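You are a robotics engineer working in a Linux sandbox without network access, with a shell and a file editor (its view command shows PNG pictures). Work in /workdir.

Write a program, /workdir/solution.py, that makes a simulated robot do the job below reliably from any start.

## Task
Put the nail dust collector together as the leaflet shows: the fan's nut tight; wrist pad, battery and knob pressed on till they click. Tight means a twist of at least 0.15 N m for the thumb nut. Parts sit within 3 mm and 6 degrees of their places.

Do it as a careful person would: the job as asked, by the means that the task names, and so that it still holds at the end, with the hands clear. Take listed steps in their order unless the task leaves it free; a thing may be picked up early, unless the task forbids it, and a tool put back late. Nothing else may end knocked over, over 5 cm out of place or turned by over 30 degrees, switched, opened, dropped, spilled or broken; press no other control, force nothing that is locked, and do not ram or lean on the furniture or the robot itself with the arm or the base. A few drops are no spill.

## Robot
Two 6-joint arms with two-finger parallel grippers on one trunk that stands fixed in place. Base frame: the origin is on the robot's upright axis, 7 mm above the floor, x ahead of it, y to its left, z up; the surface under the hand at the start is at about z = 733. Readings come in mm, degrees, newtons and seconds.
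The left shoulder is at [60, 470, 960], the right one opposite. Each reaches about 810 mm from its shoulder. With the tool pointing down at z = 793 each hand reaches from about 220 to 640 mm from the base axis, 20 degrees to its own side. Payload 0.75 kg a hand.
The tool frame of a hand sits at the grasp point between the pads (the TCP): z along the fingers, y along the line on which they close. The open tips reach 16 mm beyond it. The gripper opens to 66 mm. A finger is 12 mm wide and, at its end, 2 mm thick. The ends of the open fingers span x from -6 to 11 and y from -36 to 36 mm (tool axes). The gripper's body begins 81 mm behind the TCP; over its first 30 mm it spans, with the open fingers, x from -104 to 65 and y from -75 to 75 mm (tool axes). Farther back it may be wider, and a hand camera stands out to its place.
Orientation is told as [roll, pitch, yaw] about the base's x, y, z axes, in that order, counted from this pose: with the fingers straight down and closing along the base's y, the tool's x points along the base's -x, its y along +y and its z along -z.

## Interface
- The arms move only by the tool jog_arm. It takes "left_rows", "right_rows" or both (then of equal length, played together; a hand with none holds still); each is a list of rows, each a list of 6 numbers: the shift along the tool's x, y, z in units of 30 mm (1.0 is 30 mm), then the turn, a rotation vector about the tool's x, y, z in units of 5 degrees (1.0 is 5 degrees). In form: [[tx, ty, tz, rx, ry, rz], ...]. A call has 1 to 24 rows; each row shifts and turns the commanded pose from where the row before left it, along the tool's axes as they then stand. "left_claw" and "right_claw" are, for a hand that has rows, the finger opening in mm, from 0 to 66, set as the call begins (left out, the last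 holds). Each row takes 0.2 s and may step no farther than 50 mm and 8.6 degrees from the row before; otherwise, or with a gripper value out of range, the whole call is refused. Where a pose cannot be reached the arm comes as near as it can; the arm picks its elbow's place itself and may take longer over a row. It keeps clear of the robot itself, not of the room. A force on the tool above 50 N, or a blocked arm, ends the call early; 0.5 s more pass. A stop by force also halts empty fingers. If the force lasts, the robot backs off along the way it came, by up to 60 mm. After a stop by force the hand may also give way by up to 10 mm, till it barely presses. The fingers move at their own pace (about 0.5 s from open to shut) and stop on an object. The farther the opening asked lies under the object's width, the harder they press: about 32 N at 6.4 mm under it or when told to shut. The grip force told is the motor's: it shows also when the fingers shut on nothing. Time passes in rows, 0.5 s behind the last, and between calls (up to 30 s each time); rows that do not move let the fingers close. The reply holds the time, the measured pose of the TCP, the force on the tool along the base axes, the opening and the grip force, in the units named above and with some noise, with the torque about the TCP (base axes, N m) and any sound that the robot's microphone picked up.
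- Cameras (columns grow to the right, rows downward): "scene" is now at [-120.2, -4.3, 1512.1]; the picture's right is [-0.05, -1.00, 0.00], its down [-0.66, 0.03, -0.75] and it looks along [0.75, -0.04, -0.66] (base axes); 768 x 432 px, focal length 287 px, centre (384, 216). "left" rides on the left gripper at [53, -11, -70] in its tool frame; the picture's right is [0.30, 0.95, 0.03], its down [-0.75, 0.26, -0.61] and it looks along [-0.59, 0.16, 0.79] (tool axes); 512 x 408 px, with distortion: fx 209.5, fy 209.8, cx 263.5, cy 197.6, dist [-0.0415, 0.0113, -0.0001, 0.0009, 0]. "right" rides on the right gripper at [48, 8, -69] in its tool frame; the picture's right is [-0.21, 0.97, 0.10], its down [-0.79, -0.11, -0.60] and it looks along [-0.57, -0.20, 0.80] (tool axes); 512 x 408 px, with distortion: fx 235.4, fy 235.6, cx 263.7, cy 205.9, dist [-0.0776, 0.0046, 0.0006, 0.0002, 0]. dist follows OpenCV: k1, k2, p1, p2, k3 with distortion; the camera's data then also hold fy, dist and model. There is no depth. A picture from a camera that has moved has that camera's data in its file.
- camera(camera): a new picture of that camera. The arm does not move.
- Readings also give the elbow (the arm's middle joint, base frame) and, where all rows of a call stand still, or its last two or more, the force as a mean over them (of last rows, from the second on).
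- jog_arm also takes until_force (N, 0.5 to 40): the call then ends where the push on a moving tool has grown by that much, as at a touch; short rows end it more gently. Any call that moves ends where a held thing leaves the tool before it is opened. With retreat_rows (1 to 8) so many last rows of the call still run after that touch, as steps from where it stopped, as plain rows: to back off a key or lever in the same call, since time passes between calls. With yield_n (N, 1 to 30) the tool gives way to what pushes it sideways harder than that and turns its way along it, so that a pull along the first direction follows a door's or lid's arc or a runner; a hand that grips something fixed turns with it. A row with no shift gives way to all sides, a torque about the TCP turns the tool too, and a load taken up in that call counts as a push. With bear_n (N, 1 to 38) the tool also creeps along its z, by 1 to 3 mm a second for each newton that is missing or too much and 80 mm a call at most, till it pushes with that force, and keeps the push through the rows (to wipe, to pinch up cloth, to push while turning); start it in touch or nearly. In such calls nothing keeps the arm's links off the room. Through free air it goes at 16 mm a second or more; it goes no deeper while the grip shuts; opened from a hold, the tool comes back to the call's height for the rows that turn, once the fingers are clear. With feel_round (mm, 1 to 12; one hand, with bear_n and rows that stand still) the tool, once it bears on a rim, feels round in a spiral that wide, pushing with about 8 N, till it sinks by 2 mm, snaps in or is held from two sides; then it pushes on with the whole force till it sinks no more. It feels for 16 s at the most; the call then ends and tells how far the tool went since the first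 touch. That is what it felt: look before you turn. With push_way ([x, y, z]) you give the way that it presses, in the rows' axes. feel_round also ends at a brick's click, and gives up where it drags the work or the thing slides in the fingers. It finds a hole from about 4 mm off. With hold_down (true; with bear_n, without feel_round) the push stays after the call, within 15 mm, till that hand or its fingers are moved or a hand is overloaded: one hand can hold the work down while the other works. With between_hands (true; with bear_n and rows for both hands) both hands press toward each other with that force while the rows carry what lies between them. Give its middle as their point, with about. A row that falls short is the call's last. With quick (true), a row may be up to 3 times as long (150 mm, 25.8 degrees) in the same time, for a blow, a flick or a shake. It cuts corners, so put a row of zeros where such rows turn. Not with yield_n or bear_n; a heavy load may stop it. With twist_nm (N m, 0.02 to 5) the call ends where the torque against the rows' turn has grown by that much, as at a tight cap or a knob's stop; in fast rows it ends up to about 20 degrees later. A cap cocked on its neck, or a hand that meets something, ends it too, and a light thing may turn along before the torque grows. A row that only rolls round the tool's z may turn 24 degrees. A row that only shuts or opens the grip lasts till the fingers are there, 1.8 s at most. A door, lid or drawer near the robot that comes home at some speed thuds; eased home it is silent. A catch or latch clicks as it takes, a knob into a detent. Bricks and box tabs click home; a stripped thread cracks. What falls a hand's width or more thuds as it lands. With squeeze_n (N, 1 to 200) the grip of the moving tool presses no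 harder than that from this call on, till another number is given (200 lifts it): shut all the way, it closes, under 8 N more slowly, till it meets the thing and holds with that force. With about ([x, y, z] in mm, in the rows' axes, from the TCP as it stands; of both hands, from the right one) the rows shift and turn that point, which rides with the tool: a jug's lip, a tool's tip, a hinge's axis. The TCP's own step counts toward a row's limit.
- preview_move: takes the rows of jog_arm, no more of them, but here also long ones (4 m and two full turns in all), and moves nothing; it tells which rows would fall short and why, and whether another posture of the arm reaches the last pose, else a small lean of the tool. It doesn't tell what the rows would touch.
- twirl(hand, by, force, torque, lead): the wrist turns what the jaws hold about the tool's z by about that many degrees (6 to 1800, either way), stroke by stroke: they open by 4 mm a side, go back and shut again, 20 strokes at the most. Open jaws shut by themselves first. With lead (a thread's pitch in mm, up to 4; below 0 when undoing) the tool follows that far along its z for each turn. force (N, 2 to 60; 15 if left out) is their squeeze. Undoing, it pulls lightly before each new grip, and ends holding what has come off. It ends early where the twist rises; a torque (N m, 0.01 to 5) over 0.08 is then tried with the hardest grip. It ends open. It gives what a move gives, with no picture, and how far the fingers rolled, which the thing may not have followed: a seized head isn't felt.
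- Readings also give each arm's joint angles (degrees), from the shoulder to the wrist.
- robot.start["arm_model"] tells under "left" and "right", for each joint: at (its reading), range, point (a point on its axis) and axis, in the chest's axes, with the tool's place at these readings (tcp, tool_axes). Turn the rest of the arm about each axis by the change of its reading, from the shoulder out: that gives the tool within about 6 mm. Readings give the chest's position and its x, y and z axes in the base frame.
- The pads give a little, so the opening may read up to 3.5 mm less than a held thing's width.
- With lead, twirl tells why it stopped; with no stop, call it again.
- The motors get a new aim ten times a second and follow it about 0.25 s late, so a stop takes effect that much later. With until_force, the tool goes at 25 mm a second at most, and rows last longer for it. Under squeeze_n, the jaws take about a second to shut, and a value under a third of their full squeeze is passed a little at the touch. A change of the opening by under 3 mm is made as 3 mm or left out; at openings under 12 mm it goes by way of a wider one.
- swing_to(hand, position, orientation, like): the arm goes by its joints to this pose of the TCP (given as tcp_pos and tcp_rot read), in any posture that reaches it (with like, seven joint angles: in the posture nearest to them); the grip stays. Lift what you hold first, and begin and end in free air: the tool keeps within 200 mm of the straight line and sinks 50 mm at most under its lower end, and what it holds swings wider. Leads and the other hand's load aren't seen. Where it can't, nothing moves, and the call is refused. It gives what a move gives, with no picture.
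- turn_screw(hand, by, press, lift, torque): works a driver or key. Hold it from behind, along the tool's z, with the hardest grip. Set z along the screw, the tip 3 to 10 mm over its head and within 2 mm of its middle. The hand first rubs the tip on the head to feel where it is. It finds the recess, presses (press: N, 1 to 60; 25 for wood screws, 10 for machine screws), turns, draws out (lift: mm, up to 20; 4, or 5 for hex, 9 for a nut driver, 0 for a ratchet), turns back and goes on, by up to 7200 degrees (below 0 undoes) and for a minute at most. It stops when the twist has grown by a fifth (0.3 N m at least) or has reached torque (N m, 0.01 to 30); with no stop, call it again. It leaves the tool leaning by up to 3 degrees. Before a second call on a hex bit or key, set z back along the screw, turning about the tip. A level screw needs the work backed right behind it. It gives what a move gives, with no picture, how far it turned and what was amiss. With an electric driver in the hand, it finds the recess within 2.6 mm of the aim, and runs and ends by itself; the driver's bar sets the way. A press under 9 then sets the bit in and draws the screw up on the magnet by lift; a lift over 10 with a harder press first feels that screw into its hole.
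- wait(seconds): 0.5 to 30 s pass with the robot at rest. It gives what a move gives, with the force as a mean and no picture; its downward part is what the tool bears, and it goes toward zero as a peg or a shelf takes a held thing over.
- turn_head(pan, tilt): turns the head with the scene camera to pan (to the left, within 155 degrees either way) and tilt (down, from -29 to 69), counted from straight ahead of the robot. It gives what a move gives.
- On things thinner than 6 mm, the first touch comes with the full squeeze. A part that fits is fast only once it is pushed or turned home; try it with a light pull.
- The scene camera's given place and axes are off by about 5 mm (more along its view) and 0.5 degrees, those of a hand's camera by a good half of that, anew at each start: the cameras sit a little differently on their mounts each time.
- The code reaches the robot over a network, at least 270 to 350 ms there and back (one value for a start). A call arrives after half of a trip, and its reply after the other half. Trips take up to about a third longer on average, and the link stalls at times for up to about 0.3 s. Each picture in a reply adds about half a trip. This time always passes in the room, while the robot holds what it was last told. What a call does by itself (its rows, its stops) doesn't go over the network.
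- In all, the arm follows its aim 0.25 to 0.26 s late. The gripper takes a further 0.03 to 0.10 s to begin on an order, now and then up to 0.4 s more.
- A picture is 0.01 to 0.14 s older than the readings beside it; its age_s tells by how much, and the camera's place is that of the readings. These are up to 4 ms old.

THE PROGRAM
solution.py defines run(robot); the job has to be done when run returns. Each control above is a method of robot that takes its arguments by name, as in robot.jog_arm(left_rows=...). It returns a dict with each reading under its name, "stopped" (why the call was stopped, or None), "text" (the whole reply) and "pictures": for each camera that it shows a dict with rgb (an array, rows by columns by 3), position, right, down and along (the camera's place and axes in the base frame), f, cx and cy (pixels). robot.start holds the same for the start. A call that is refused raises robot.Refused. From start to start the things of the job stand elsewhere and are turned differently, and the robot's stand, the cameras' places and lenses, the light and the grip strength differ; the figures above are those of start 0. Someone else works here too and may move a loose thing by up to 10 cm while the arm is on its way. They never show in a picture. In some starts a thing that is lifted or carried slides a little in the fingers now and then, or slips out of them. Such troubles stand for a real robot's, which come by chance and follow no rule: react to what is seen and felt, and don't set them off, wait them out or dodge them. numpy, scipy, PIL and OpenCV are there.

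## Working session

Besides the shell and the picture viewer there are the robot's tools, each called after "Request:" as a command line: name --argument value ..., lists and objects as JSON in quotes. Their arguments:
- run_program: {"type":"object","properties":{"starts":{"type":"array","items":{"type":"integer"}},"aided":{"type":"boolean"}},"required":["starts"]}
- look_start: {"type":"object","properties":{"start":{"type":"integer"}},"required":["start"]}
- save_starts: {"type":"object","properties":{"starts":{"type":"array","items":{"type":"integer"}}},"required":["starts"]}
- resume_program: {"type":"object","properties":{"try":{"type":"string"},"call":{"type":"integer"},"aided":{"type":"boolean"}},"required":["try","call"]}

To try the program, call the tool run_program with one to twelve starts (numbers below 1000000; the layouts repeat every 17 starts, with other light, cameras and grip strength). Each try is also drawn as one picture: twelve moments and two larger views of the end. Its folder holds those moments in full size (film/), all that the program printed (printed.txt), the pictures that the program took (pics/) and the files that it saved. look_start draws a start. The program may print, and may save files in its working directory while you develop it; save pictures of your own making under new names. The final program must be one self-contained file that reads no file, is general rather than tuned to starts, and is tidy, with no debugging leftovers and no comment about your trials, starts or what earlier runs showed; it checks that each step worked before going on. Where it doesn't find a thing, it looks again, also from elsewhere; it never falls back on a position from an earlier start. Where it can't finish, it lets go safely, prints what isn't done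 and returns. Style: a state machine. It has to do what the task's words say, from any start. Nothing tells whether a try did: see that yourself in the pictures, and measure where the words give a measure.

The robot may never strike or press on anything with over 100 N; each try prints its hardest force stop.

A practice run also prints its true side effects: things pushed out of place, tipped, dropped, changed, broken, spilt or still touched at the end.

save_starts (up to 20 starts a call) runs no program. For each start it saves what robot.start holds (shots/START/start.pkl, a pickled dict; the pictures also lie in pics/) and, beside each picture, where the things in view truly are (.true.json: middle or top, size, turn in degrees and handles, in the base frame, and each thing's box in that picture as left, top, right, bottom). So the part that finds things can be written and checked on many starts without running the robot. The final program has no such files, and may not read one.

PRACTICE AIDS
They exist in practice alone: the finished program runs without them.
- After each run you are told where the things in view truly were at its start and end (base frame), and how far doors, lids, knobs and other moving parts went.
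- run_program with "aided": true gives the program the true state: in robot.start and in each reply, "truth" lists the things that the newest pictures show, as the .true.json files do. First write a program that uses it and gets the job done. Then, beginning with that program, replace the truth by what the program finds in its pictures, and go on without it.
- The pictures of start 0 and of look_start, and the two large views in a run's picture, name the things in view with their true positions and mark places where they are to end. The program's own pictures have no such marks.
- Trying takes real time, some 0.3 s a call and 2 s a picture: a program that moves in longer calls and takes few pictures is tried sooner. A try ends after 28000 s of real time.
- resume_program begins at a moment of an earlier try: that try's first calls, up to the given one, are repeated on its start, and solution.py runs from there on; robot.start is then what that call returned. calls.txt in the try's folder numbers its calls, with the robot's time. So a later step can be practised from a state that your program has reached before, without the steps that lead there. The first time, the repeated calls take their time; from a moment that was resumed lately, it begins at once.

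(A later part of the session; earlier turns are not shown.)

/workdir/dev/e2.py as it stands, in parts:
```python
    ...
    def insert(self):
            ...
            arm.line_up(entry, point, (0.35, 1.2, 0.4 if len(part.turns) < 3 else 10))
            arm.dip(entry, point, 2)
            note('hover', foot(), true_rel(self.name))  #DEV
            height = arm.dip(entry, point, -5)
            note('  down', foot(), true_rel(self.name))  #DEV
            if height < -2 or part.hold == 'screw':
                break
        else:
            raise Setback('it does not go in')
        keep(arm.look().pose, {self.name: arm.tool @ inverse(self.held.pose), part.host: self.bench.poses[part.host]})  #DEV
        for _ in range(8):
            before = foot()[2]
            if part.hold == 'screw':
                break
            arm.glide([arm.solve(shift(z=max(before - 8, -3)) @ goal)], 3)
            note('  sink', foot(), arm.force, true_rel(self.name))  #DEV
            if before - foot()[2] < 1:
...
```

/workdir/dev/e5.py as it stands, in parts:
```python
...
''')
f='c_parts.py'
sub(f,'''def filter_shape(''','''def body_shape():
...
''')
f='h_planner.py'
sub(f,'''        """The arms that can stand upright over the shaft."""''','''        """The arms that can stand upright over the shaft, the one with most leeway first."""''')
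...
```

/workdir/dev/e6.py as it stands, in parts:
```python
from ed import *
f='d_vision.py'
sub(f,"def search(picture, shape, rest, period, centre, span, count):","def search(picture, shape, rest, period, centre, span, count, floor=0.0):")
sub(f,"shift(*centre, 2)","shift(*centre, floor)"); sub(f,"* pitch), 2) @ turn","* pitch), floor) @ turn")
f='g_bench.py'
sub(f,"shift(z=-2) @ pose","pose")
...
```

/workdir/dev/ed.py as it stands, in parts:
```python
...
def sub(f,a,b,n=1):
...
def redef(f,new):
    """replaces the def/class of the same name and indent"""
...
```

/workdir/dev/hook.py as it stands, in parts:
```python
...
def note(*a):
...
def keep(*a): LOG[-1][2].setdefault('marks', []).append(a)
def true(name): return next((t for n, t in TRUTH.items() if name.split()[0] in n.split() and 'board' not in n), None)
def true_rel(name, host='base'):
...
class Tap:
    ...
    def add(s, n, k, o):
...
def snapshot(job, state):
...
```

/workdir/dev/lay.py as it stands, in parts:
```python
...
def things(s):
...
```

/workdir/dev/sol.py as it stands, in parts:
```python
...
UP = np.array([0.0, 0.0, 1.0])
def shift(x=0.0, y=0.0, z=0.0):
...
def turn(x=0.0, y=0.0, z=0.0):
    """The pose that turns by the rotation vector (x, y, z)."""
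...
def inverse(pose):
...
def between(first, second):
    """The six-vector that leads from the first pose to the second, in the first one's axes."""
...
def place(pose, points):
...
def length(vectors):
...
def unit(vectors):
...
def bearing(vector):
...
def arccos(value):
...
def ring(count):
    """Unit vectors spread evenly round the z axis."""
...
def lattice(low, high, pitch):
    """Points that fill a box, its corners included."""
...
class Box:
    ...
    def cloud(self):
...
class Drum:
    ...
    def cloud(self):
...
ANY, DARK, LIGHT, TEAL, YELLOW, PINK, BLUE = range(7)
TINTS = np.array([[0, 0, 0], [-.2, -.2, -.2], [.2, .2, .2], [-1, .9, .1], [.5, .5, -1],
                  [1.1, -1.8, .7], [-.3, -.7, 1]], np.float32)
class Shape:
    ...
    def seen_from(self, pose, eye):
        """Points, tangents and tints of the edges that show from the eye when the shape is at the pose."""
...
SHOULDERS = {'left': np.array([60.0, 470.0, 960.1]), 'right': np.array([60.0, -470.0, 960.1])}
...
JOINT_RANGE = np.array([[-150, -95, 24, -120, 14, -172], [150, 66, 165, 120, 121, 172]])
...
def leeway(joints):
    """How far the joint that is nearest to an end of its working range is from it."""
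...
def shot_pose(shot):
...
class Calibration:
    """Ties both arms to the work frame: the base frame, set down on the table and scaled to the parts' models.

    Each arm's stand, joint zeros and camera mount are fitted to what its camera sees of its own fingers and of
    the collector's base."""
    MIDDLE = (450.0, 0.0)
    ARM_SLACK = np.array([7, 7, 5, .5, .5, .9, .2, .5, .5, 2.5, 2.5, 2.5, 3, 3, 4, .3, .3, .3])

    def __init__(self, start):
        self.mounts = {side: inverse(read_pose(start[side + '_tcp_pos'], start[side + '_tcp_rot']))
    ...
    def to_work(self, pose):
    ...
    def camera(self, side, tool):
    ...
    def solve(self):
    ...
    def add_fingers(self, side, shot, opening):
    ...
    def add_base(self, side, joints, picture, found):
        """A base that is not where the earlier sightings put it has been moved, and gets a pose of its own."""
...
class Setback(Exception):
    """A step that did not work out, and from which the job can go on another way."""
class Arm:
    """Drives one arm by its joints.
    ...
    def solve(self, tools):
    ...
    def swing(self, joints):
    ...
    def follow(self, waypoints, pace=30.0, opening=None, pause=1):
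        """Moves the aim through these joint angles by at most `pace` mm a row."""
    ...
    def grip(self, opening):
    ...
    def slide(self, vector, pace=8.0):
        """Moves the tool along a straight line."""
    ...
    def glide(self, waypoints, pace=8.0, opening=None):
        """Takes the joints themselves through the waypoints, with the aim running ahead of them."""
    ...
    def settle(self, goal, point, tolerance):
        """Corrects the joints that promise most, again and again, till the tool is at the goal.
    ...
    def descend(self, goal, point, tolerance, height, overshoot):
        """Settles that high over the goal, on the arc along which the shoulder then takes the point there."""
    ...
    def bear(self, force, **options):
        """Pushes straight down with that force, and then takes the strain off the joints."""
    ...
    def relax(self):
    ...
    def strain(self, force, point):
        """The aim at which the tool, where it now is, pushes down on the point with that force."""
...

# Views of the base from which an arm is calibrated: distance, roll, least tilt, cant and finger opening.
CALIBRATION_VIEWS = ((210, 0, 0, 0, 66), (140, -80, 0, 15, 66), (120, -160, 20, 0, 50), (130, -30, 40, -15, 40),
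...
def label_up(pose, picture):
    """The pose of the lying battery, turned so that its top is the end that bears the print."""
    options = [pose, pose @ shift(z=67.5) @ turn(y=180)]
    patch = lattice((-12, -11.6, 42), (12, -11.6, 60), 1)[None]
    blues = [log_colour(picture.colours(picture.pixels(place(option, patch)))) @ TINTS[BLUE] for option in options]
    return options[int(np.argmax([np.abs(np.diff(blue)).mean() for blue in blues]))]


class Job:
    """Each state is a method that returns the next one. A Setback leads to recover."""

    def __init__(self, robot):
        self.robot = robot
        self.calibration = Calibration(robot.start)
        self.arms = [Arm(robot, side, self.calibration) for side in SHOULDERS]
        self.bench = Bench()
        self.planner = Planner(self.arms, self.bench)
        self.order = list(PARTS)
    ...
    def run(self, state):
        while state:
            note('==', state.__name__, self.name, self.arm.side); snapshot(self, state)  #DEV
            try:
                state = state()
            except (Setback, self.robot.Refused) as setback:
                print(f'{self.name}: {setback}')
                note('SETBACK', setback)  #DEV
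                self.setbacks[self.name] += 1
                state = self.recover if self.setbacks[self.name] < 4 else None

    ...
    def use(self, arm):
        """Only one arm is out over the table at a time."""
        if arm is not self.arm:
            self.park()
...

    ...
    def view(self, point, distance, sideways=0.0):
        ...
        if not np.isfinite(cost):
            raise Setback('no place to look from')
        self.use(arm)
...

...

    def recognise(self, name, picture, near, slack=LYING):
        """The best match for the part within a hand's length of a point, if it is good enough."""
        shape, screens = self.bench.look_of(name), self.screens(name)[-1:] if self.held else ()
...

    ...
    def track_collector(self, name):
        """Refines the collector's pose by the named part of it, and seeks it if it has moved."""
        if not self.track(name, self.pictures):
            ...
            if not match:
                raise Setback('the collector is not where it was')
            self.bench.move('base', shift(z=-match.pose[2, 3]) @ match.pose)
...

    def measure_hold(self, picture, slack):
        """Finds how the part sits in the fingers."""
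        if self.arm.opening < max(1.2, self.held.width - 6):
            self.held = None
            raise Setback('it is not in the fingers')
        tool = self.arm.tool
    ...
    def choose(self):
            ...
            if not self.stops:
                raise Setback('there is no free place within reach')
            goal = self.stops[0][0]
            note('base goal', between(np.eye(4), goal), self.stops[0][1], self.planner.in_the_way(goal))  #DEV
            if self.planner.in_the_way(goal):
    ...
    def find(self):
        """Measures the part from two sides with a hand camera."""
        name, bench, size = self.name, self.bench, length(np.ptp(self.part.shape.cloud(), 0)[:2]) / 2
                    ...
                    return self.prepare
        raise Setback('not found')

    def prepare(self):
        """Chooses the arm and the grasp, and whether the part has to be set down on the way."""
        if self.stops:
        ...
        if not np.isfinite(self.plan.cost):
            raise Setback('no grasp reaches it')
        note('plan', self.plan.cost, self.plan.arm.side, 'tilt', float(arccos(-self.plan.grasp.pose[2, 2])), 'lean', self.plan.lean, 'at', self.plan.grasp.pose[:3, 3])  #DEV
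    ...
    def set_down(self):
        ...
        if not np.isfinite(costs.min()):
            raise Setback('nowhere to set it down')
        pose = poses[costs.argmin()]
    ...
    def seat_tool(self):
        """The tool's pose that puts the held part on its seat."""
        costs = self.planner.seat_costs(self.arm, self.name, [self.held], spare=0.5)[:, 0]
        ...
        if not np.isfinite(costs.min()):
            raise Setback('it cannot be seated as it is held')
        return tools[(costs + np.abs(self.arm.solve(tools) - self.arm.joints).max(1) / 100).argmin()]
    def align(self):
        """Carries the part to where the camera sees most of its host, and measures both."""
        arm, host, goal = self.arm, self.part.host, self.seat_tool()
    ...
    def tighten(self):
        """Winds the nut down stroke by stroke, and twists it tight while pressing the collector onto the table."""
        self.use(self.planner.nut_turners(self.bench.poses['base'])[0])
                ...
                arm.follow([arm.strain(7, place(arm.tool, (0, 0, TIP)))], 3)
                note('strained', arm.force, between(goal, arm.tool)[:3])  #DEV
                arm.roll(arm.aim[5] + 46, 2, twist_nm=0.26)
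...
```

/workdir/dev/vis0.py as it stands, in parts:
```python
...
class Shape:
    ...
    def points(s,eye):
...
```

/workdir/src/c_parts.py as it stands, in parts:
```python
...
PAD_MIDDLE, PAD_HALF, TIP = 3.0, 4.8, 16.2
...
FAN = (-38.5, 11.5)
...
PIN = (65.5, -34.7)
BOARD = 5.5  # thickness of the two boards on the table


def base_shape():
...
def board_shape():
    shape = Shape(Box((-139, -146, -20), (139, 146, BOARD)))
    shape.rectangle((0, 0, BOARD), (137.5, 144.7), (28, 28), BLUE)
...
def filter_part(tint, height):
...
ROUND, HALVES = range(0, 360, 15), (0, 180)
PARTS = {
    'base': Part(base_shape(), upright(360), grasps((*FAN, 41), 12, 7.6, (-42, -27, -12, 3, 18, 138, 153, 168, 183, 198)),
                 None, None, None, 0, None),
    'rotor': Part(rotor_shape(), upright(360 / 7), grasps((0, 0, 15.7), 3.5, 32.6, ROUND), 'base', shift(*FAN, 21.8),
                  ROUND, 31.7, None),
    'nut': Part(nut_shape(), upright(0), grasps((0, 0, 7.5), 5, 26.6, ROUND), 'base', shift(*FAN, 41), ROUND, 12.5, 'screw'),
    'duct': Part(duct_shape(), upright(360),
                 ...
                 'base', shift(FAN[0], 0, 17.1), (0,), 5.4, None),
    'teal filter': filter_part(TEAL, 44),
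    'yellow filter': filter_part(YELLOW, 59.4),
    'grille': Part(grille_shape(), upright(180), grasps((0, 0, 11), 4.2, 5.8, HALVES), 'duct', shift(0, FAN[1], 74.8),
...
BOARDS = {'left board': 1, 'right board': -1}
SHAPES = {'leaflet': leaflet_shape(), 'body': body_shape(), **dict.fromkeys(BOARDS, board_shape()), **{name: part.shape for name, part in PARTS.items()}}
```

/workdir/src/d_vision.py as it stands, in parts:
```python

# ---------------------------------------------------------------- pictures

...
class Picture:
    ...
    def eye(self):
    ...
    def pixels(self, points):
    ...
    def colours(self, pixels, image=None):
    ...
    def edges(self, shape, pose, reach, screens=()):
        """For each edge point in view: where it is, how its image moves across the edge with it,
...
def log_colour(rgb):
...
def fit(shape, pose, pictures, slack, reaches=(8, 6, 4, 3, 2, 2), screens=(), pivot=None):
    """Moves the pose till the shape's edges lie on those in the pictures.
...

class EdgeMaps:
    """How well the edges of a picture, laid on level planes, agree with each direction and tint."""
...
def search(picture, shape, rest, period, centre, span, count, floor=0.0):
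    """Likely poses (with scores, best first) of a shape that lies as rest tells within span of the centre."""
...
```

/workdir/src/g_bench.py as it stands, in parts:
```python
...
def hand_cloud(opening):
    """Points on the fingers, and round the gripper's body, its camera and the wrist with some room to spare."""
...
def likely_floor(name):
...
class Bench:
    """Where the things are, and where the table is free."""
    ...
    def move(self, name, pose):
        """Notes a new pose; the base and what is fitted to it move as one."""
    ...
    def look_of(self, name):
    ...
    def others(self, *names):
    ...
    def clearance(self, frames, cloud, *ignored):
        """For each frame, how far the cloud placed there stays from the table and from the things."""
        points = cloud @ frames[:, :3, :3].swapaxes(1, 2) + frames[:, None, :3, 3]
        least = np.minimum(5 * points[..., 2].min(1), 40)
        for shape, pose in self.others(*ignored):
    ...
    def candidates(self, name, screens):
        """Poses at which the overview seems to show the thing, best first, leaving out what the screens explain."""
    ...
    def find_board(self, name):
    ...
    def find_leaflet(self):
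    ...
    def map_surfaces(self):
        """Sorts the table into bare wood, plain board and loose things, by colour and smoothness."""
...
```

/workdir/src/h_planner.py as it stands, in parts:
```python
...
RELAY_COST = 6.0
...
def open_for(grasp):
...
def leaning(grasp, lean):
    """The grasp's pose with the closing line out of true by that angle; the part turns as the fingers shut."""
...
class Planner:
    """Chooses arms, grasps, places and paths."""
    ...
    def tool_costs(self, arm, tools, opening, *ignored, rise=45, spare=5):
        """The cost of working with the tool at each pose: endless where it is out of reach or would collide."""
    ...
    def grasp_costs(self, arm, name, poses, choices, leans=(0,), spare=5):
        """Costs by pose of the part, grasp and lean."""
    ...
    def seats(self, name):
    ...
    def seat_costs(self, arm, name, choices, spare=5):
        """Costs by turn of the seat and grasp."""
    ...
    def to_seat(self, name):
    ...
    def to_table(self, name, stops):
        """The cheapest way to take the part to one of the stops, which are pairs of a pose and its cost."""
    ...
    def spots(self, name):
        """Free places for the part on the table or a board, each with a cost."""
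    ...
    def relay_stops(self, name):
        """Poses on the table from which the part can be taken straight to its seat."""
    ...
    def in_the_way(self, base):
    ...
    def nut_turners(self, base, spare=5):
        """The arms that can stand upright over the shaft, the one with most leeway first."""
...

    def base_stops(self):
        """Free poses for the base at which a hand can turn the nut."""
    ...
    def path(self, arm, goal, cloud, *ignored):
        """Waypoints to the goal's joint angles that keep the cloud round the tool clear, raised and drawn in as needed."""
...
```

```bash
cd /workdir/dev; python - <<'E'
from ed import *
sub('d_vision.py','''class EdgeMaps:''','''def best_fit(shape, guesses, picture, slack, screens=()):
    return max((fit(shape, guess, [picture], slack, (10, 8, 6, 4, 3, 2, 2), screens) for guess in guesses),
               key=lambda match: match.count * (match.share - 0.35))


class EdgeMaps:''')
sub('g_bench.py','''        points = cloud @ frames[:, :3, :3].swapaxes(1, 2) + frames[:, None, :3, 3]
        least = np.minimum(5 * points[..., 2].min(1), 40)''','''        points = cloud @ frames[:, :3, :3].swapaxes(1, 2) + frames[:, None, :3, 3]
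        least = np.minimum(5 * (points[..., 2].min(1) + HEIGHT_DOUBT), 40)''')
sub('c_parts.py','''BOARD = 5.5  # thickness of the two boards on the table
''','''BOARD = 5.5  # thickness of the two boards on the table
HEIGHT_DOUBT = 2.5  # how deep a thing may seem to lie in the table or a board
''')
sub('c_parts.py','(139, 146, BOARD)))','(139, 146, BOARD - HEIGHT_DOUBT)))')
sub('c_parts.py','filter_part(TEAL, 44)','filter_part(TEAL, 43.2)')
sub('c_parts.py','filter_part(YELLOW, 59.4)','filter_part(YELLOW, 58.8)')
sub('c_parts.py',"shift(*FAN, 41), ROUND, 12.5","shift(*FAN, 41.3), ROUND, 12.2")
redef('g_bench.py','''
    def survey(self, picture, *kept):
        """Takes in a picture of the scene camera, and seeks in it all but the kept things."""
        self.overview = picture
        self.map_surfaces()
        self.poses = {name: self.poses[name] for name in (*self.fitted, *kept)}
        self.poses['leaflet'] = self.find_leaflet()
        if self.fitted:
            self.follow_collector()
        for name in ('base', 'yellow filter', 'teal filter', 'duct', 'pad', 'battery', 'nut', 'grille', 'rotor', 'knob'):
            found = [] if name in self.poses else self.candidates(name, self.others())
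            if found:
                self.poses[name] = found[0]
        self.poses.update({name: self.find_board(name) for name in BOARDS})

    def follow_collector(self):
        """Moves the collector if the overview shows it clearly better somewhere else."""
        known = self.poses['base']
        matches = [fit(self.look_of('base'), pose, [self.overview], (8, 8, 0.1, 0.1, 0.1, 3), (4, 3, 2, 2))
                   for pose in [known] + self.candidates('base', self.others(*self.fitted))[:3]]
        best = max(matches, key=lambda match: match.share)
        note('follow', [round(m.share, 2) for m in matches], between(known, best.pose))  #DEV
        if best.share > matches[0].share + 0.08 and length(between(known, best.pose)) > 15:
            self.move('base', best.pose)
''')
redef('h_planner.py','''
    def viewpoint(self, arm, point, distance, sideways=0.0, slant=0, rolls=range(-150, 151, 30), tilt=0, cant=0):
        """Cost and joint angles of a pose from which the hand camera has the point in the free part of its picture."""
        aimed = shift(*point) @ turn(z=bearing(point - SHOULDERS[arm.side])) @ turn(x=cant)
        tools = np.array([aimed @ turn(y=180 - lean) @ turn(z=roll) @ shift(0.2 * distance - 37, sideways, -distance)
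                          for lean in range(tilt, 70, 5) for roll in rolls])
        joints = arm.solve(tools)
        slants = arccos(unit((tools @ (50, 0, -70, 1))[:, :3] - point)[:, 2])
        costs = self.tool_costs(arm, tools, 66, rise=0) + ((slants - slant) / 20) ** 2 + np.abs(joints - arm.joints).max(1) / 200
        costs[self.bench.clearance(tools, hand_cloud(66)) < 22] = np.inf
        return costs.min(), joints[costs.argmin()]
''')
E
cat > ../src/i_job.py <<'E'


# ---------------------------------------------------------------- the job

# Views of the base from which an arm is calibrated: distance, roll, least tilt, cant and finger opening.
CALIBRATION_VIEWS = ((210, 0, 0, 0, 66), (140, -80, 0, 15, 66), (120, -160, 20, 0, 50), (130, -30, 40, -15, 40),
                     (140, 80, 0, -15, 50), (120, 160, 40, 10, 66), (90, 40, 0, 0, 66))
# How far a pose may be off, along and about x, y and z.
LYING, STANDING, HELD = (6, 6, 4, 4, 4, 8), (4, 4, 0.2, 0.05, 0.05, 2), (2, 1, 2, 2, 3, 2)


def label_up(pose, picture):
    """The pose of the lying battery, turned so that its top is the end that bears the print."""
    options = [pose, pose @ shift(z=67.5) @ turn(y=180)]
    patch = lattice((-12, -11.6, 42), (12, -11.6, 60), 1)[None]
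    blues = [log_colour(picture.colours(picture.pixels(place(option, patch)))) @ TINTS[BLUE] for option in options]
    return options[int(np.argmax([np.abs(np.diff(blue)).mean() for blue in blues]))]


class Job:
    """Each state is a method that returns the next one. A Setback leads to recover."""

    def __init__(self, robot):
        self.robot = robot
        self.calibration = Calibration(robot.start)
        self.arms = [Arm(robot, side, self.calibration) for side in SHOULDERS]
        self.bench = Bench()
        self.planner = Planner(self.arms, self.bench)
        self.to_do = list(PARTS)[1:]
        self.fastened = set()
        self.setbacks = Counter()
        self.arm, self.name = self.arms[0], 'base'
        self.plan = self.held = self.stops = self.lifted_at = None
        self.pictures, self.searched = [], []

    def run(self, state):
        while state:
            note('==', state.__name__, self.name, self.arm.side); snapshot(self, state)  #DEV
            try:
                state = state()
            except (Setback, self.robot.Refused) as setback:
                print(f'{self.name}: {setback}')
                note('SETBACK', setback)  #DEV
                self.setbacks[self.name] += 1
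                state = self.recover if self.setbacks[self.name] < 5 else None

    # ---- moving about

    @property
    def part(self):
        return PARTS[self.name]

    def middle(self, name):
        return place(self.bench.poses[name], SHAPES[name].cloud()).mean(0)

    def load(self):
        """Points round the hand and what it holds."""
        return np.vstack([hand_cloud(self.arm.opening), place(inverse(self.held.pose), self.part.shape.cloud())])

    def travel(self, joints, opening=None):
        arm = self.arm
        if not arm.aim_known:
            arm.swing(np.clip(arm.joints + (0, -3, 0, 0, 3, 0), *JOINT_RANGE))
        if self.held:
            arm.glide(self.planner.path(arm, joints, self.load(), self.name), 22)
        else:
            arm.glide(self.planner.path(arm, joints, hand_cloud(max(arm.opening, opening or 0))), 32, opening)

    def use(self, arm):
        """Only one arm is out over the table at a time."""
        if arm is not self.arm:
            self.park()
            self.arm, self.pictures = arm, []

    def park(self):
        if np.abs(self.arm.joints - self.arm.home).max() > 3:
            self.travel(self.arm.home, 66)

    def release(self):
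        self.arm.grip(open_for(self.held))
        self.held = None
        self.arm.slide(25 * UP - 25 * self.arm.tool[:3, 2], 12)

    # ---- looking

    def look_over_table(self, *kept):
        shot = self.robot.camera(camera='scene')['pictures']['scene']
        self.bench.survey(Picture(shot, self.calibration.to_work(shot_pose(shot))), *kept)
        keep(self.bench.overview.pose, dict(self.bench.poses))  #DEV

    def look(self, keeping=0):
        """Takes a picture with the working hand, and keeps so many of the earlier ones."""
        self.pictures = (self.pictures + [self.arm.look()])[-1 - keeping:]
        return self.pictures[-1]

    def face(self, point, distance, sideways, slant):
        """Takes a hand to where its camera sees the point."""
        options = [(*self.planner.viewpoint(arm, point, distance, sideways, slant), arm) for arm in self.arms]
        cost, joints, arm = min(options, key=lambda option: option[0] + 2 * (option[2] is not self.arm))
        if not np.isfinite(cost):
            raise Setback('no place to look from')
        self.use(arm)
        self.travel(joints, 66)

    def screens(self, name):
        """What may hide the named thing: the collector and what the hand holds."""
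        found = [(SHAPES[other], self.bench.poses[other]) for other in self.bench.fitted
                 if other != name and (name, other) != ('base', 'duct')]
        if self.held and name != self.name:
            found.append((self.part.shape, self.arm.tool @ inverse(self.held.pose)))
        return found

    def recognise(self, name, near, slack=LYING):
        """The best match for the part within a hand's length of a point, if it is good enough."""
        shape, picture = self.bench.look_of(name), self.pictures[-1]
        guesses = [self.bench.poses[name]] if name in self.bench.poses else []
        for rest in PARTS[name].rests:
            found = [pose for _, pose in search(picture, shape, *rest, near, 130, 5, likely_floor(name))]
            guesses += found + [found[0] @ inverse(rest.pose) @ turn(z=yaw) @ rest.pose for yaw in range(90, int(rest.period), 90)]
        best = best_fit(shape, guesses, picture, slack, self.screens(name)[-1:] if self.held else ())
        whole = len(shape.seen_from(best.pose, picture.eye)[0])
        note('recognise', name, best.share, best.count, whole, between(np.eye(4), best.pose), 'moved', length(best.pose[:2, 3] - near[:2])); keep(picture.pose, {name: best.pose})  #DEV
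        return best if best.share > 0.4 and best.count > min(0.5 * whole, 110) else None

    def track(self, name, slack):
        """Refines a known pose; tells whether the newest picture still shows the thing near it."""
        shape, screens, pose, picture = self.bench.look_of(name), self.screens(name), self.bench.poses[name], self.pictures[-1]
        match = best_fit(shape, [pose], picture, slack, screens)
        if match.count < 25:
            note('track', name, 'hidden', match.count)  #DEV
            return len(self.pictures) > 1
        first = match.share  #DEV
        if match.share < 0.75:
            match = best_fit(shape, [pose] + [shift(*offset) @ pose @ turn(z=yaw) for offset in np.vstack([ring(4) * 6, ring(8) * 13])
                                              for yaw in (-4, 4)], picture, slack, screens)
        if match.share > 0.5 and length(between(pose, match.pose)[:3]) > 4:
            self.pictures = [picture]
        joint = fit(shape, match.pose, self.pictures, slack, (5, 3, 2, 2), screens)
        note('track', name, first, match.share, match.count, 'all', joint.share, joint.count, between(pose, joint.pose)); keep(picture.pose, {name: joint.pose})  #DEV
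        if match.share > 0.5:
            self.bench.move(name, joint.pose)
        return match.share > 0.5

    def track_collector(self, name):
        """Refines the collector's pose by the named part of it, and seeks it if it has moved."""
        if not self.track(name, STANDING):
            self.pictures, known = self.pictures[-1:], self.bench.poses['base']
            match = self.recognise('base', known[:3, 3], STANDING)
            self.bench.move('base', match.pose if match else known)
            if not match or not self.track(name, STANDING):
                self.bench.move('base', known)
                raise Setback('the collector is not where it was')

    def check_grip(self):
        if self.held and self.arm.opening < max(1.2, self.held.width - 6):
            self.held = None
            raise Setback('it is not in the fingers')

    def measure_hold(self, slack=HELD):
        """Finds how the part sits in the fingers."""
        self.check_grip()
        tool = self.arm.tool
        match = fit(self.part.shape, tool @ inverse(self.held.pose), self.pictures[-1:], slack, (14, 11, 8, 6, 4, 3, 2, 2),
                    self.screens(self.name), tool @ shift(PAD_MIDDLE, 0, TIP - 5))
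        note('hold', match.share, match.count, between(self.held.pose, inverse(match.pose) @ tool), 'w', self.arm.opening); keep(self.pictures[-1].pose, {self.name: match.pose})  #DEV
        self.held = self.held._replace(pose=inverse(match.pose) @ tool)
        self.bench.move(self.name, match.pose)

    def seat_tool(self):
        """The tool's pose that puts the held part on its seat."""
        costs = self.planner.seat_costs(self.arm, self.name, [self.held], spare=0.5)[:, 0]
        tools = np.array(self.planner.seats(self.name)) @ self.held.pose
        if not np.isfinite(costs.min()):
            raise Setback('it cannot be seated as it is held')
        return tools[(costs + np.abs(self.arm.solve(tools) - self.arm.joints).max(1) / 100).argmin()]

    def off_seat(self):
        """The six-vector from the nearest seat to the part."""
        pose = self.arm.tool @ inverse(self.held.pose) if self.held else self.bench.poses[self.name]
        return min((between(seat, pose) for seat in self.planner.seats(self.name)), key=length)

    # ---- states

    def survey(self):
        for arm in self.arms:
            arm.swing(arm.home)
        self.robot.turn_head(pan=0, tilt=48)
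        self.look_over_table()
        return self.calibrate

    def calibrate(self):
        for arm in sorted(self.arms, key=lambda arm: length((SHOULDERS[arm.side] - self.middle('base'))[:2])):
            self.use(arm)
            for distance, roll, tilt, cant, opening in CALIBRATION_VIEWS:
                cost, joints = self.planner.viewpoint(arm, self.middle('base'), distance, 0, 0, (roll, roll - 20, roll + 20), tilt, cant)
                if not np.isfinite(cost):
                    continue
                self.travel(joints, opening)
                shot = arm.shot()
                self.calibration.add_fingers(arm.side, shot, arm.opening)
                self.pictures = [self.calibration.picture(arm.side, arm.joints, shot, arm.opening)]
                match = self.recognise('base', self.middle('base'), (20, 20, 20, 4, 4, 8))
                if match and match.share > 0.55:
                    match = fit(SHAPES['base'], match.pose, self.pictures, (20, 20, 20, 4, 4, 8), (3, 2), pivot=match.pose)
                    self.calibration.add_base(arm.side, arm.joints, self.pictures[0], match)
                    self.bench.move('base', self.calibration.bases[-1])
        note('calibrated', self.calibration.table, self.calibration.scale * 208, true('base'))  #DEV
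        self.bench.fitted.append('base')
        return self.choose

    def choose(self):
        """Looks over the table and decides what to do next."""
        self.park()
        self.look_over_table()
        self.stops = None
        if not self.to_do:
            return None
        if 'nut' in self.to_do and not self.planner.nut_turners(self.bench.poses['base'], 9):
            return self.make_room
        self.name = self.to_do[0]
        return self.check if self.name in self.bench.fitted else self.find

    def make_room(self):
        """Chooses where the base has to go for the nut to be in reach, and what has to give way to it first."""
        self.name, self.stops = 'base', self.planner.base_stops()
        if not self.stops:
            raise Setback('there is no free place within reach')
        goal = self.stops[0][0]
        note('base goal', between(np.eye(4), goal), self.stops[0][1], self.planner.in_the_way(goal))  #DEV
        if self.planner.in_the_way(goal):
            self.name = self.planner.in_the_way(goal)[0]
            self.stops = [(spot @ turn(z=yaw) @ self.part.rests[0].pose, cost) for spot, cost in self.planner.spots(self.name)
                          for yaw in range(0, 360, 30) if length(spot[:3, 3] - goal[:3, 3]) > 190]
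        else:
            self.stops = [stop for stop in self.stops if not self.planner.in_the_way(stop[0])]
        return self.find

    def find(self):
        """Measures the part from two sides with a hand camera."""
        name, bench, size = self.name, self.bench, length(np.ptp(self.part.shape.cloud(), 0)[:2]) / 2
        guesses = [self.middle(name)] if name in bench.poses else []
        for point in guesses:
            for sideways, slant in ((35, 15), (-35, 30)):
                self.face(point, 95 + size, sideways, slant)
                picture, match = self.look(), self.recognise(name, point)
                if match:
                    bench.move(name, label_up(match.pose, picture) if name == 'battery' and match.pose[2, 2] < 0.5 else match.pose)
                    self.face(self.middle(name), 55 + size, -1.3 * sideways, 25)
                    self.look(1)
                    if self.track(name, LYING):
                        return self.prepare
        raise Setback('not found')

    def prepare(self):
        """Chooses the arm and the grasp, and whether the part has to be set down on the way."""
        if self.stops:
            self.plan = self.planner.to_table(self.name, self.stops)
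        else:
            self.plan = self.planner.to_seat(self.name)
            if self.plan.cost > RELAY_COST + 2:
                stops = self.planner.relay_stops(self.name)
                relay = self.planner.to_table(self.name, stops)
                note('relay', self.plan.cost, relay.cost, len(stops))  #DEV
                if relay.cost < self.plan.cost:
                    self.plan, self.stops = relay, stops
        if not np.isfinite(self.plan.cost):
            raise Setback('no grasp reaches it')
        note('plan', self.plan.cost, self.plan.arm.side, 'tilt', float(arccos(-self.plan.grasp.pose[2, 2])), 'lean', self.plan.lean, 'at', self.plan.grasp.pose[:3, 3])  #DEV
        return self.pick

    def pick(self):
        name, (_, arm, grasp, lean) = self.name, self.plan
        self.use(arm)

        def goal(back):
            return self.bench.poses[name] @ leaning(grasp, lean) @ shift(z=-back)

        self.travel(arm.solve(shift(z=25) @ goal(25)), open_for(grasp))
        arm.glide([arm.solve(shift(z=10) @ goal(15))])
        for attempt in range(3):
            self.look(2)
            if not self.track(name, LYING):
                raise Setback('it is not where it was')
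            miss = between(goal(0), arm.tool)
            note('miss', miss)  #DEV
            if (np.abs(miss[:3]) < (1.8, 2.5, 1.8)).all():
                break
            arm.settle(goal(0), place(goal(0), (0, 0, TIP - 3)), (1.2, 1.5, 2, 2.5))
        self.held = grasp._replace(pose=inverse(self.bench.poses[name]) @ arm.tool)
        arm.grip(0)
        arm.slide(50 * UP)
        self.lifted_at = arm.joints
        self.look()
        self.measure_hold((3, 3, 3, 5, 5, 5))
        note(true(name))  #DEV
        return self.set_down if self.stops else self.align

    def set_down(self):
        arm, poses = self.arm, [pose for pose, _ in self.stops]
        costs = self.planner.grasp_costs(arm, self.name, poses, [self.held], spare=1)[:, 0, 0] + [cost for _, cost in self.stops]
        if not np.isfinite(costs.min()):
            raise Setback('nowhere to set it down')
        pose = poses[costs.argmin()]
        note('set down', costs.min(), between(np.eye(4), pose))  #DEV
        self.travel(arm.solve(shift(z=45) @ pose @ self.held.pose))
        self.look()
        self.measure_hold((3, 3, 3, 5, 5, 5))
        goal = pose @ self.held.pose
        arm.descend(goal, goal[:3, 3], (4, 2, 1.5, 4), 6, 2)
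        self.bench.move(self.name, pose)
        note(true(self.name))  #DEV
        self.release()
        return self.choose

    def align(self):
        """Carries the part to where the camera sees most of its host, and measures both."""
        arm, host, goal = self.arm, self.part.host, self.seat_tool()
        tools = np.array([shift(*offset) @ shift(z=self.part.entry + height) @ goal for height in (40, 75)
                          for offset in np.vstack([np.zeros((1, 3)), ring(8) * 50, ring(8) * 100])])
        tools = tools[(leeway(arm.solve(tools)) > 0) & (self.bench.clearance(tools, self.load(), self.name) > 18)]
        if not len(tools):
            raise Setback('no place to look from')
        shot = self.robot.start['pictures'][arm.side]
        counts = [len(self.calibration.picture(arm.side, arm.solve(tool), shot, arm.opening).edges(
            self.bench.look_of(host), self.bench.poses[host], 2, self.screens(host)[:-1] + [(self.part.shape, tool @ inverse(self.held.pose))])[0])
            for tool in tools]
        self.travel(arm.solve(tools[np.argmax(counts / (1 + length(tools[:, :3, 3] - goal[:3, 3]) / 300))]))
        self.look()
        self.measure_hold()
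        self.track_collector(host)
        return self.insert

    def insert(self):
        """Lowers the part into its guide, feeling round for it if need be."""
        arm, part = self.arm, self.part

        def sink():
            for _ in range(8):
                before = self.off_seat()[2]
                if before < 1.5 or before > part.entry - 2:
                    break
                arm.glide([arm.solve(shift(z=max(before - 8, -3)) @ self.seat_tool())], 3)
                note('  sink', self.off_seat(), arm.force, true_rel(self.name))  #DEV
                if before - self.off_seat()[2] < 2:
                    break
            return self.off_seat()[2] < (part.entry - 3 if part.hold else 2)

        self.travel(arm.solve(shift(z=part.entry + 35) @ self.seat_tool()))
        arm.glide([arm.solve(shift(z=part.entry + 24) @ self.seat_tool())], 5)
        self.look(1)
        self.measure_hold()
        self.track_collector(part.host)
        entry = shift(z=part.entry) @ self.seat_tool()
        arm.descend(entry, (entry @ inverse(self.held.pose))[:3, 3], (0.5, 2, 1, 0.4 if len(part.turns) < 3 else 10), 5, 5)
        note('  down', self.off_seat(), true_rel(self.name))  #DEV
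        if not sink():
            arm.bear(5, feel_round=4)
            note('  felt', self.off_seat(), true_rel(self.name))  #DEV
            if self.off_seat()[2] < part.entry - 2:
                dragged = (arm.tool - entry) @ inverse(self.held.pose)
                self.bench.move('base', shift(*dragged[:2, 3]) @ self.bench.poses['base'])
            if not sink():
                raise Setback('it does not go in')
        arm.relax()
        self.look()
        self.measure_hold()
        note('  in', self.off_seat(), true_rel(self.name))  #DEV
        self.release()
        self.bench.fitted.append(self.name)
        return self.check

    def check(self):
        """Sees how the part sits."""
        name, part, bench = self.name, self.part, self.bench
        self.face(self.middle(name), 110, 50, 35 if part.hold else 20)
        self.look()
        self.track_collector(part.host)
        guesses = [shift(z=height) @ seat for seat in self.planner.seats(name)[:4] for height in (0, part.entry / 2, part.entry)]
        match = best_fit(part.shape, guesses, self.pictures[0], (1.5, 1.5, 5, 3, 3, 5), self.screens(name))
        bench.poses[name] = match.pose
        off = self.off_seat()
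        note('check', match.share, match.count, off, true_rel(name)); keep(self.pictures[0].pose, {name: match.pose})  #DEV
        if match.share < 0.4 or length(off[:2]) > 3 or length(off[3:5]) > 5 or off[2] > (part.entry if part.hold else 2.5):
            bench.fitted.remove(name)
            raise Setback('it is not on its seat')
        if part.hold and (name not in self.fastened or off[2] > 2.5):
            return self.tighten if part.hold == 'screw' else self.press
        self.to_do.remove(name)
        return self.choose

    def tighten(self):
        """Winds the nut down stroke by stroke, and twists it tight while pressing the collector onto the table."""
        self.use(self.planner.nut_turners(self.bench.poses['base'])[0])
        arm, bench = self.arm, self.bench
        stands = shift(*FAN, 44.3 + TIP) @ np.array([turn(z=yaw) @ turn(y=180) @ shift(-1.7) for yaw in range(0, 360, 5)])
        stand = stands[np.abs(arm.solve(bench.poses['base'] @ stands)[:, 5] + 160).argmin()]
        self.travel(arm.solve(shift(z=45) @ bench.poses['base'] @ stand), 50)
        free = True
        for stroke in range(16):
            self.look()
            self.track_collector('base')
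            match = best_fit(SHAPES['nut'], [bench.poses['base'] @ shift(*FAN, z) for z in (42, 45, 48)], self.pictures[0], (1, 1, 4, .1, .1, .1))
            bench.poses['nut'] = match.pose
            note('nut at', match.share, self.off_seat()[:3]); keep(self.pictures[0].pose, {'nut': match.pose})  #DEV
            if match.share < 0.35:
                raise Setback('it is not on the shaft')
            stand = stands[np.abs(arm.solve(bench.poses['base'] @ stands)[:, 5] + 160).argmin()]
            goal = bench.poses['base'] @ stand
            arm.settle(goal, place(goal, (0, 0, TIP)), (0.9, 1.4, 2, 10))
            arm.grip(0)
            if not 20 < arm.opening / self.calibration.scale < 28:
                raise Setback('the fingers are not on it')
            if free or self.off_seat()[2] > 2:
                free = arm.roll(165, 15, twist_nm=0.1)
            else:
                arm.follow([arm.strain(7, place(arm.tool, (0, 0, TIP)))], 3)
                note('strained', arm.force, between(goal, arm.tool)[:3])  #DEV
                free = arm.roll(arm.aim[5] + 46, 2, twist_nm=0.26)
                arm.relax()
                if not free:
                    self.fastened.add('nut')
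            note(between(goal, arm.tool)[:3], true_rel('nut'), true('base') and true('base')['yaw'])  #DEV
            arm.grip(50)
            if 'nut' in self.fastened:
                arm.slide(50 * UP)
                return self.check
            arm.roll(-160)
        raise Setback('it does not get tight')

    def press(self):
        """Pushes on the part with the shut fingertips, harder and harder, till it clicks."""
        top = place(self.bench.poses[self.name], (0, 0, self.part.shape.cloud()[:, 2].max()))
        arm, goal = self.planner.presser(self.name, top)
        self.use(arm)
        self.travel(arm.solve(shift(z=30) @ goal), 0)
        arm.descend(goal, top, (1, 2, 3, 10), 5, 0)
        arm.heard = ''
        for force in (15, 25, 36):
            arm.bear(force)
            note('press', force, between(shift(*top), arm.tool @ inverse(goal) @ shift(*top)), true_rel(self.name))  #DEV
            if 'click' in arm.heard:
                self.fastened.add(self.name)
                arm.slide(40 * UP)
                return self.check
        raise Setback('it does not click')

    def recover(self):
        arm = self.arm
        self.check_grip()
        arm.relax()
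        if not self.held and arm.opening > 2:
            arm.grip(arm.opening + 15)
        if arm.tool[2, 3] < 200:
            arm.slide(50 * UP, 5)
        if not self.held:
            return self.choose
        self.travel(self.lifted_at)
        self.look_over_table(self.name)
        return self.set_down if self.stops else self.align


def run(robot):
    job = Job(robot)
    job.run(job.survey)
E
cd /workdir/dev; python - <<'E'
from ed import *
sub('h_planner.py','''    def base_stops(self):''','''    def presser(self, name, point):
        """The arm and the tool's pose, as upright as can be, that put the shut fingertips on the point."""
        tilts, yaws = lattice((-40, 0), (40, 355), 5).T
        tools = np.array([shift(*point) @ turn(z=yaw) @ turn(y=180 + tilt) @ shift(-PAD_MIDDLE + PAD_HALF * np.clip(tilt / 10, -1, 1), 0, -TIP)
                          for tilt, yaw in zip(tilts, yaws)])
        costs = np.array([self.tool_costs(arm, tools, 0, name, rise=30) + (tilts / 20) ** 2 for arm in self.arms])
        if not np.isfinite(costs.min()):
            raise Setback('no hand reaches it')
        arm, tool = np.unravel_index(costs.argmin(), costs.shape)
        return self.arms[arm], tools[tool]

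    def base_stops(self):''')
E
python build.py && python - <<'E'
from dv import *
for tilt in(-30,30):
    T=turn(y=180+tilt)@shift(-PAD_MIDDLE + PAD_HALF * np.clip(tilt / 10, -1, 1), 0, -TIP)
    print(place(T,[(-1.8,0,TIP),(7.8,0,TIP)]))
E
python build.py hook.py
```

```text
[[8.31 0.   4.8 ]
 [0.   0.   0.  ]]
[[ 0.    0.    0.  ]
 [-8.31  0.    4.8 ]]
```

Request:
run_program --starts '[3,7,10]' --aided true

```text
start 3: the program ran to its end; ended at 500 s after 203 calls; force stops 0; side effects: none; picture: runs/017_start3/film.png
truly, at the start (base frame, mm): dust collector base middle [443.0, -115.0, 770.0], turned 3.0 degrees; black fan rotor middle [472.0, 108.0, 759.0], turned 43.0 degrees; white fan duct middle [520.0, 298.0, 787.0], turned -117.0 degrees; teal carbon filter middle [411.0, -445.0, 757.0], turned 9.0 degrees; yellow pleated filter middle [517.0, -273.0, 757.0], turned 98.0 degrees; metal grille middle [407.0, -315.0, 757.0], turned -174.0 degrees; thumb nut middle [318.0, 83.0, 756.0], turned -83.0 degrees; pink wrist pad middle [569.0, -411.0, 767.0], turned 100.0 degrees; blue battery pack middle [351.0, 178.0, 761.0], turned -177.0 degrees; black speed knob middle [512.0, -436.0, 758.0], turned 179.0 degrees; duct board middle [392.0, 202.0, 751.0], turned -86.0 degrees; filter board middle [462.0, -363.0, 753.0], turned -81.0 degrees; leaflet middle [715.0, -21.0, 877.0], turned -84.0 degrees
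truly, at the end (base frame, mm): dust collector base middle [440.0, -120.0, 770.0], turned 7.0 degrees; black fan rotor middle [401.0, -114.0, 775.0], turned -16.0 degrees; white fan duct middle [520.0, 298.0, 787.0], turned -117.0 degrees; teal carbon filter middle [411.0, -445.0, 757.0], turned 9.0 degrees; yellow pleated filter middle [517.0, -273.0, 757.0], turned 98.0 degrees; metal grille middle [407.0, -315.0, 757.0], turned -174.0 degrees; thumb nut middle [401.0, -113.0, 793.0], turned 37.0 degrees; pink wrist pad middle [569.0, -411.0, 767.0], turned 100.0 degrees; blue battery pack middle [351.0, 178.0, 761.0], turned -177.0 degrees; black speed knob middle [512.0, -436.0, 758.0], turned 179.0 degrees; filter board middle [462.0, -363.0, 753.0], turned -81.0 degrees; leaflet middle [715.0, -21.0, 877.0], turned -84.0 degrees; duct board middle [392.0, 202.0, 751.0], turned -86.0 degrees
nut: the collector is not where it was
nut: the collector is not where it was
nut: the collector is not where it was
nut: the collector is not where it was
nut: the collector is not where it was

start 7: the program ran to its end; ended at 548 s after 231 calls; force stops 0; side effects: dc duct is still touched; picture: runs/017_start7/film.png
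truly, at the start (base frame, mm): dust collector base middle [368.0, -100.0, 772.0], turned 108.0 degrees; black fan rotor middle [578.0, 143.0, 761.0], turned 144.0 degrees; white fan duct middle [488.0, 333.0, 789.0], turned 140.0 degrees; teal carbon filter middle [381.0, -331.0, 759.0], turned -166.0 degrees; yellow pleated filter middle [425.0, -468.0, 759.0], turned -77.0 degrees; metal grille middle [546.0, -219.0, 758.0], turned -69.0 degrees; thumb nut middle [378.0, 127.0, 758.0], turned 135.0 degrees; pink wrist pad middle [550.0, -299.0, 767.0], turned 161.0 degrees; blue battery pack middle [341.0, 181.0, 763.0], turned -32.0 degrees; black speed knob middle [667.0, -406.0, 754.0], turned -105.0 degrees; duct board middle [465.0, 215.0, 753.0], turned -89.0 degrees; filter board middle [485.0, -379.0, 755.0], turned -76.0 degrees
truly, at the end (base frame, mm): dust collector base middle [359.0, -109.0, 772.0], turned 104.0 degrees; black fan rotor middle [357.0, -147.0, 777.0], turned 87.0 degrees; white fan duct middle [491.0, 326.0, 826.0], turned 136.0 degrees; teal carbon filter middle [381.0, -331.0, 759.0], turned -166.0 degrees; yellow pleated filter middle [425.0, -468.0, 759.0], turned -77.0 degrees; metal grille middle [546.0, -219.0, 758.0], turned -69.0 degrees; thumb nut middle [357.0, -148.0, 792.0], turned -119.0 degrees; pink wrist pad middle [550.0, -299.0, 767.0], turned 161.0 degrees; blue battery pack middle [339.0, 172.0, 763.0], turned -32.0 degrees; black speed knob middle [667.0, -406.0, 754.0], turned -105.0 degrees; duct board middle [466.0, 210.0, 753.0], turned -88.0 degrees; teal towel middle [765.0, 373.0, 774.0], its own corners [[735.0, 499.0, 747.0], [779.0, 362.0, 747.0], [872.0, 294.0, 747.0], [738.0, 434.0, 811.0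]], 17% lying open; filter board middle [485.0, -379.0, 755.0], turned -76.0 degrees
duct: it cannot be seated as it is held
duct: it cannot be seated as it is held
duct: it cannot be seated as it is held
duct: it cannot be seated as it is held
duct: it cannot be seated as it is held

start 10: the program ran to its end; ended at 827 s after 356 calls; force stops 0; side effects: none; picture: runs/017_start10/film.png
truly, at the start (base frame, mm): dust collector base middle [500.0, -65.0, 765.0], turned 86.0 degrees; black fan rotor middle [572.0, 149.0, 754.0], turned 71.0 degrees; white fan duct middle [561.0, 340.0, 783.0], turned 131.0 degrees; teal carbon filter middle [468.0, -423.0, 752.0], turned 8.0 degrees; yellow pleated filter middle [387.0, -298.0, 752.0], turned 102.0 degrees; metal grille middle [569.0, -249.0, 752.0], turned 10.0 degrees; thumb nut middle [475.0, 138.0, 751.0], turned -101.0 degrees; pink wrist pad middle [677.0, -404.0, 760.0], turned -68.0 degrees; blue battery pack middle [400.0, 267.0, 756.0], turned -83.0 degrees; black speed knob middle [593.0, -421.0, 753.0], turned -51.0 degrees; duct board middle [517.0, 214.0, 746.0], turned -88.0 degrees
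truly, at the end (base frame, mm): dust collector base middle [491.0, -72.0, 765.0], turned 82.0 degrees; black fan rotor middle [474.0, -108.0, 770.0], turned -114.0 degrees; white fan duct middle [562.0, 340.0, 783.0], turned 134.0 degrees; teal carbon filter middle [468.0, -423.0, 752.0], turned 8.0 degrees; yellow pleated filter middle [387.0, -298.0, 752.0], turned 102.0 degrees; metal grille middle [569.0, -249.0, 752.0], turned 10.0 degrees; thumb nut middle [475.0, -108.0, 786.0], turned -156.0 degrees; pink wrist pad middle [677.0, -404.0, 760.0], turned -68.0 degrees; blue battery pack middle [405.0, 256.0, 756.0], turned -80.0 degrees; black speed knob middle [593.0, -421.0, 753.0], turned -51.0 degrees; duct board middle [525.0, 211.0, 746.0], turned -85.0 degrees; teal towel middle [805.0, 418.0, 767.0], its own corners [[775.0, 544.0, 740.0], [818.0, 407.0, 740.0], [912.0, 339.0, 740.0], [778.0, 479.0, 804.0]], 17% lying open; leaflet middle [801.0, 63.0, 871.0], turned -91.0 degrees; filter board middle [522.0, -336.0, 748.0], turned -78.0 degrees
nut: it does not go in
duct: no grasp reaches it
duct: no grasp reaches it
duct: no grasp reaches it
duct: no grasp reaches it
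duct: no grasp reaches it
```

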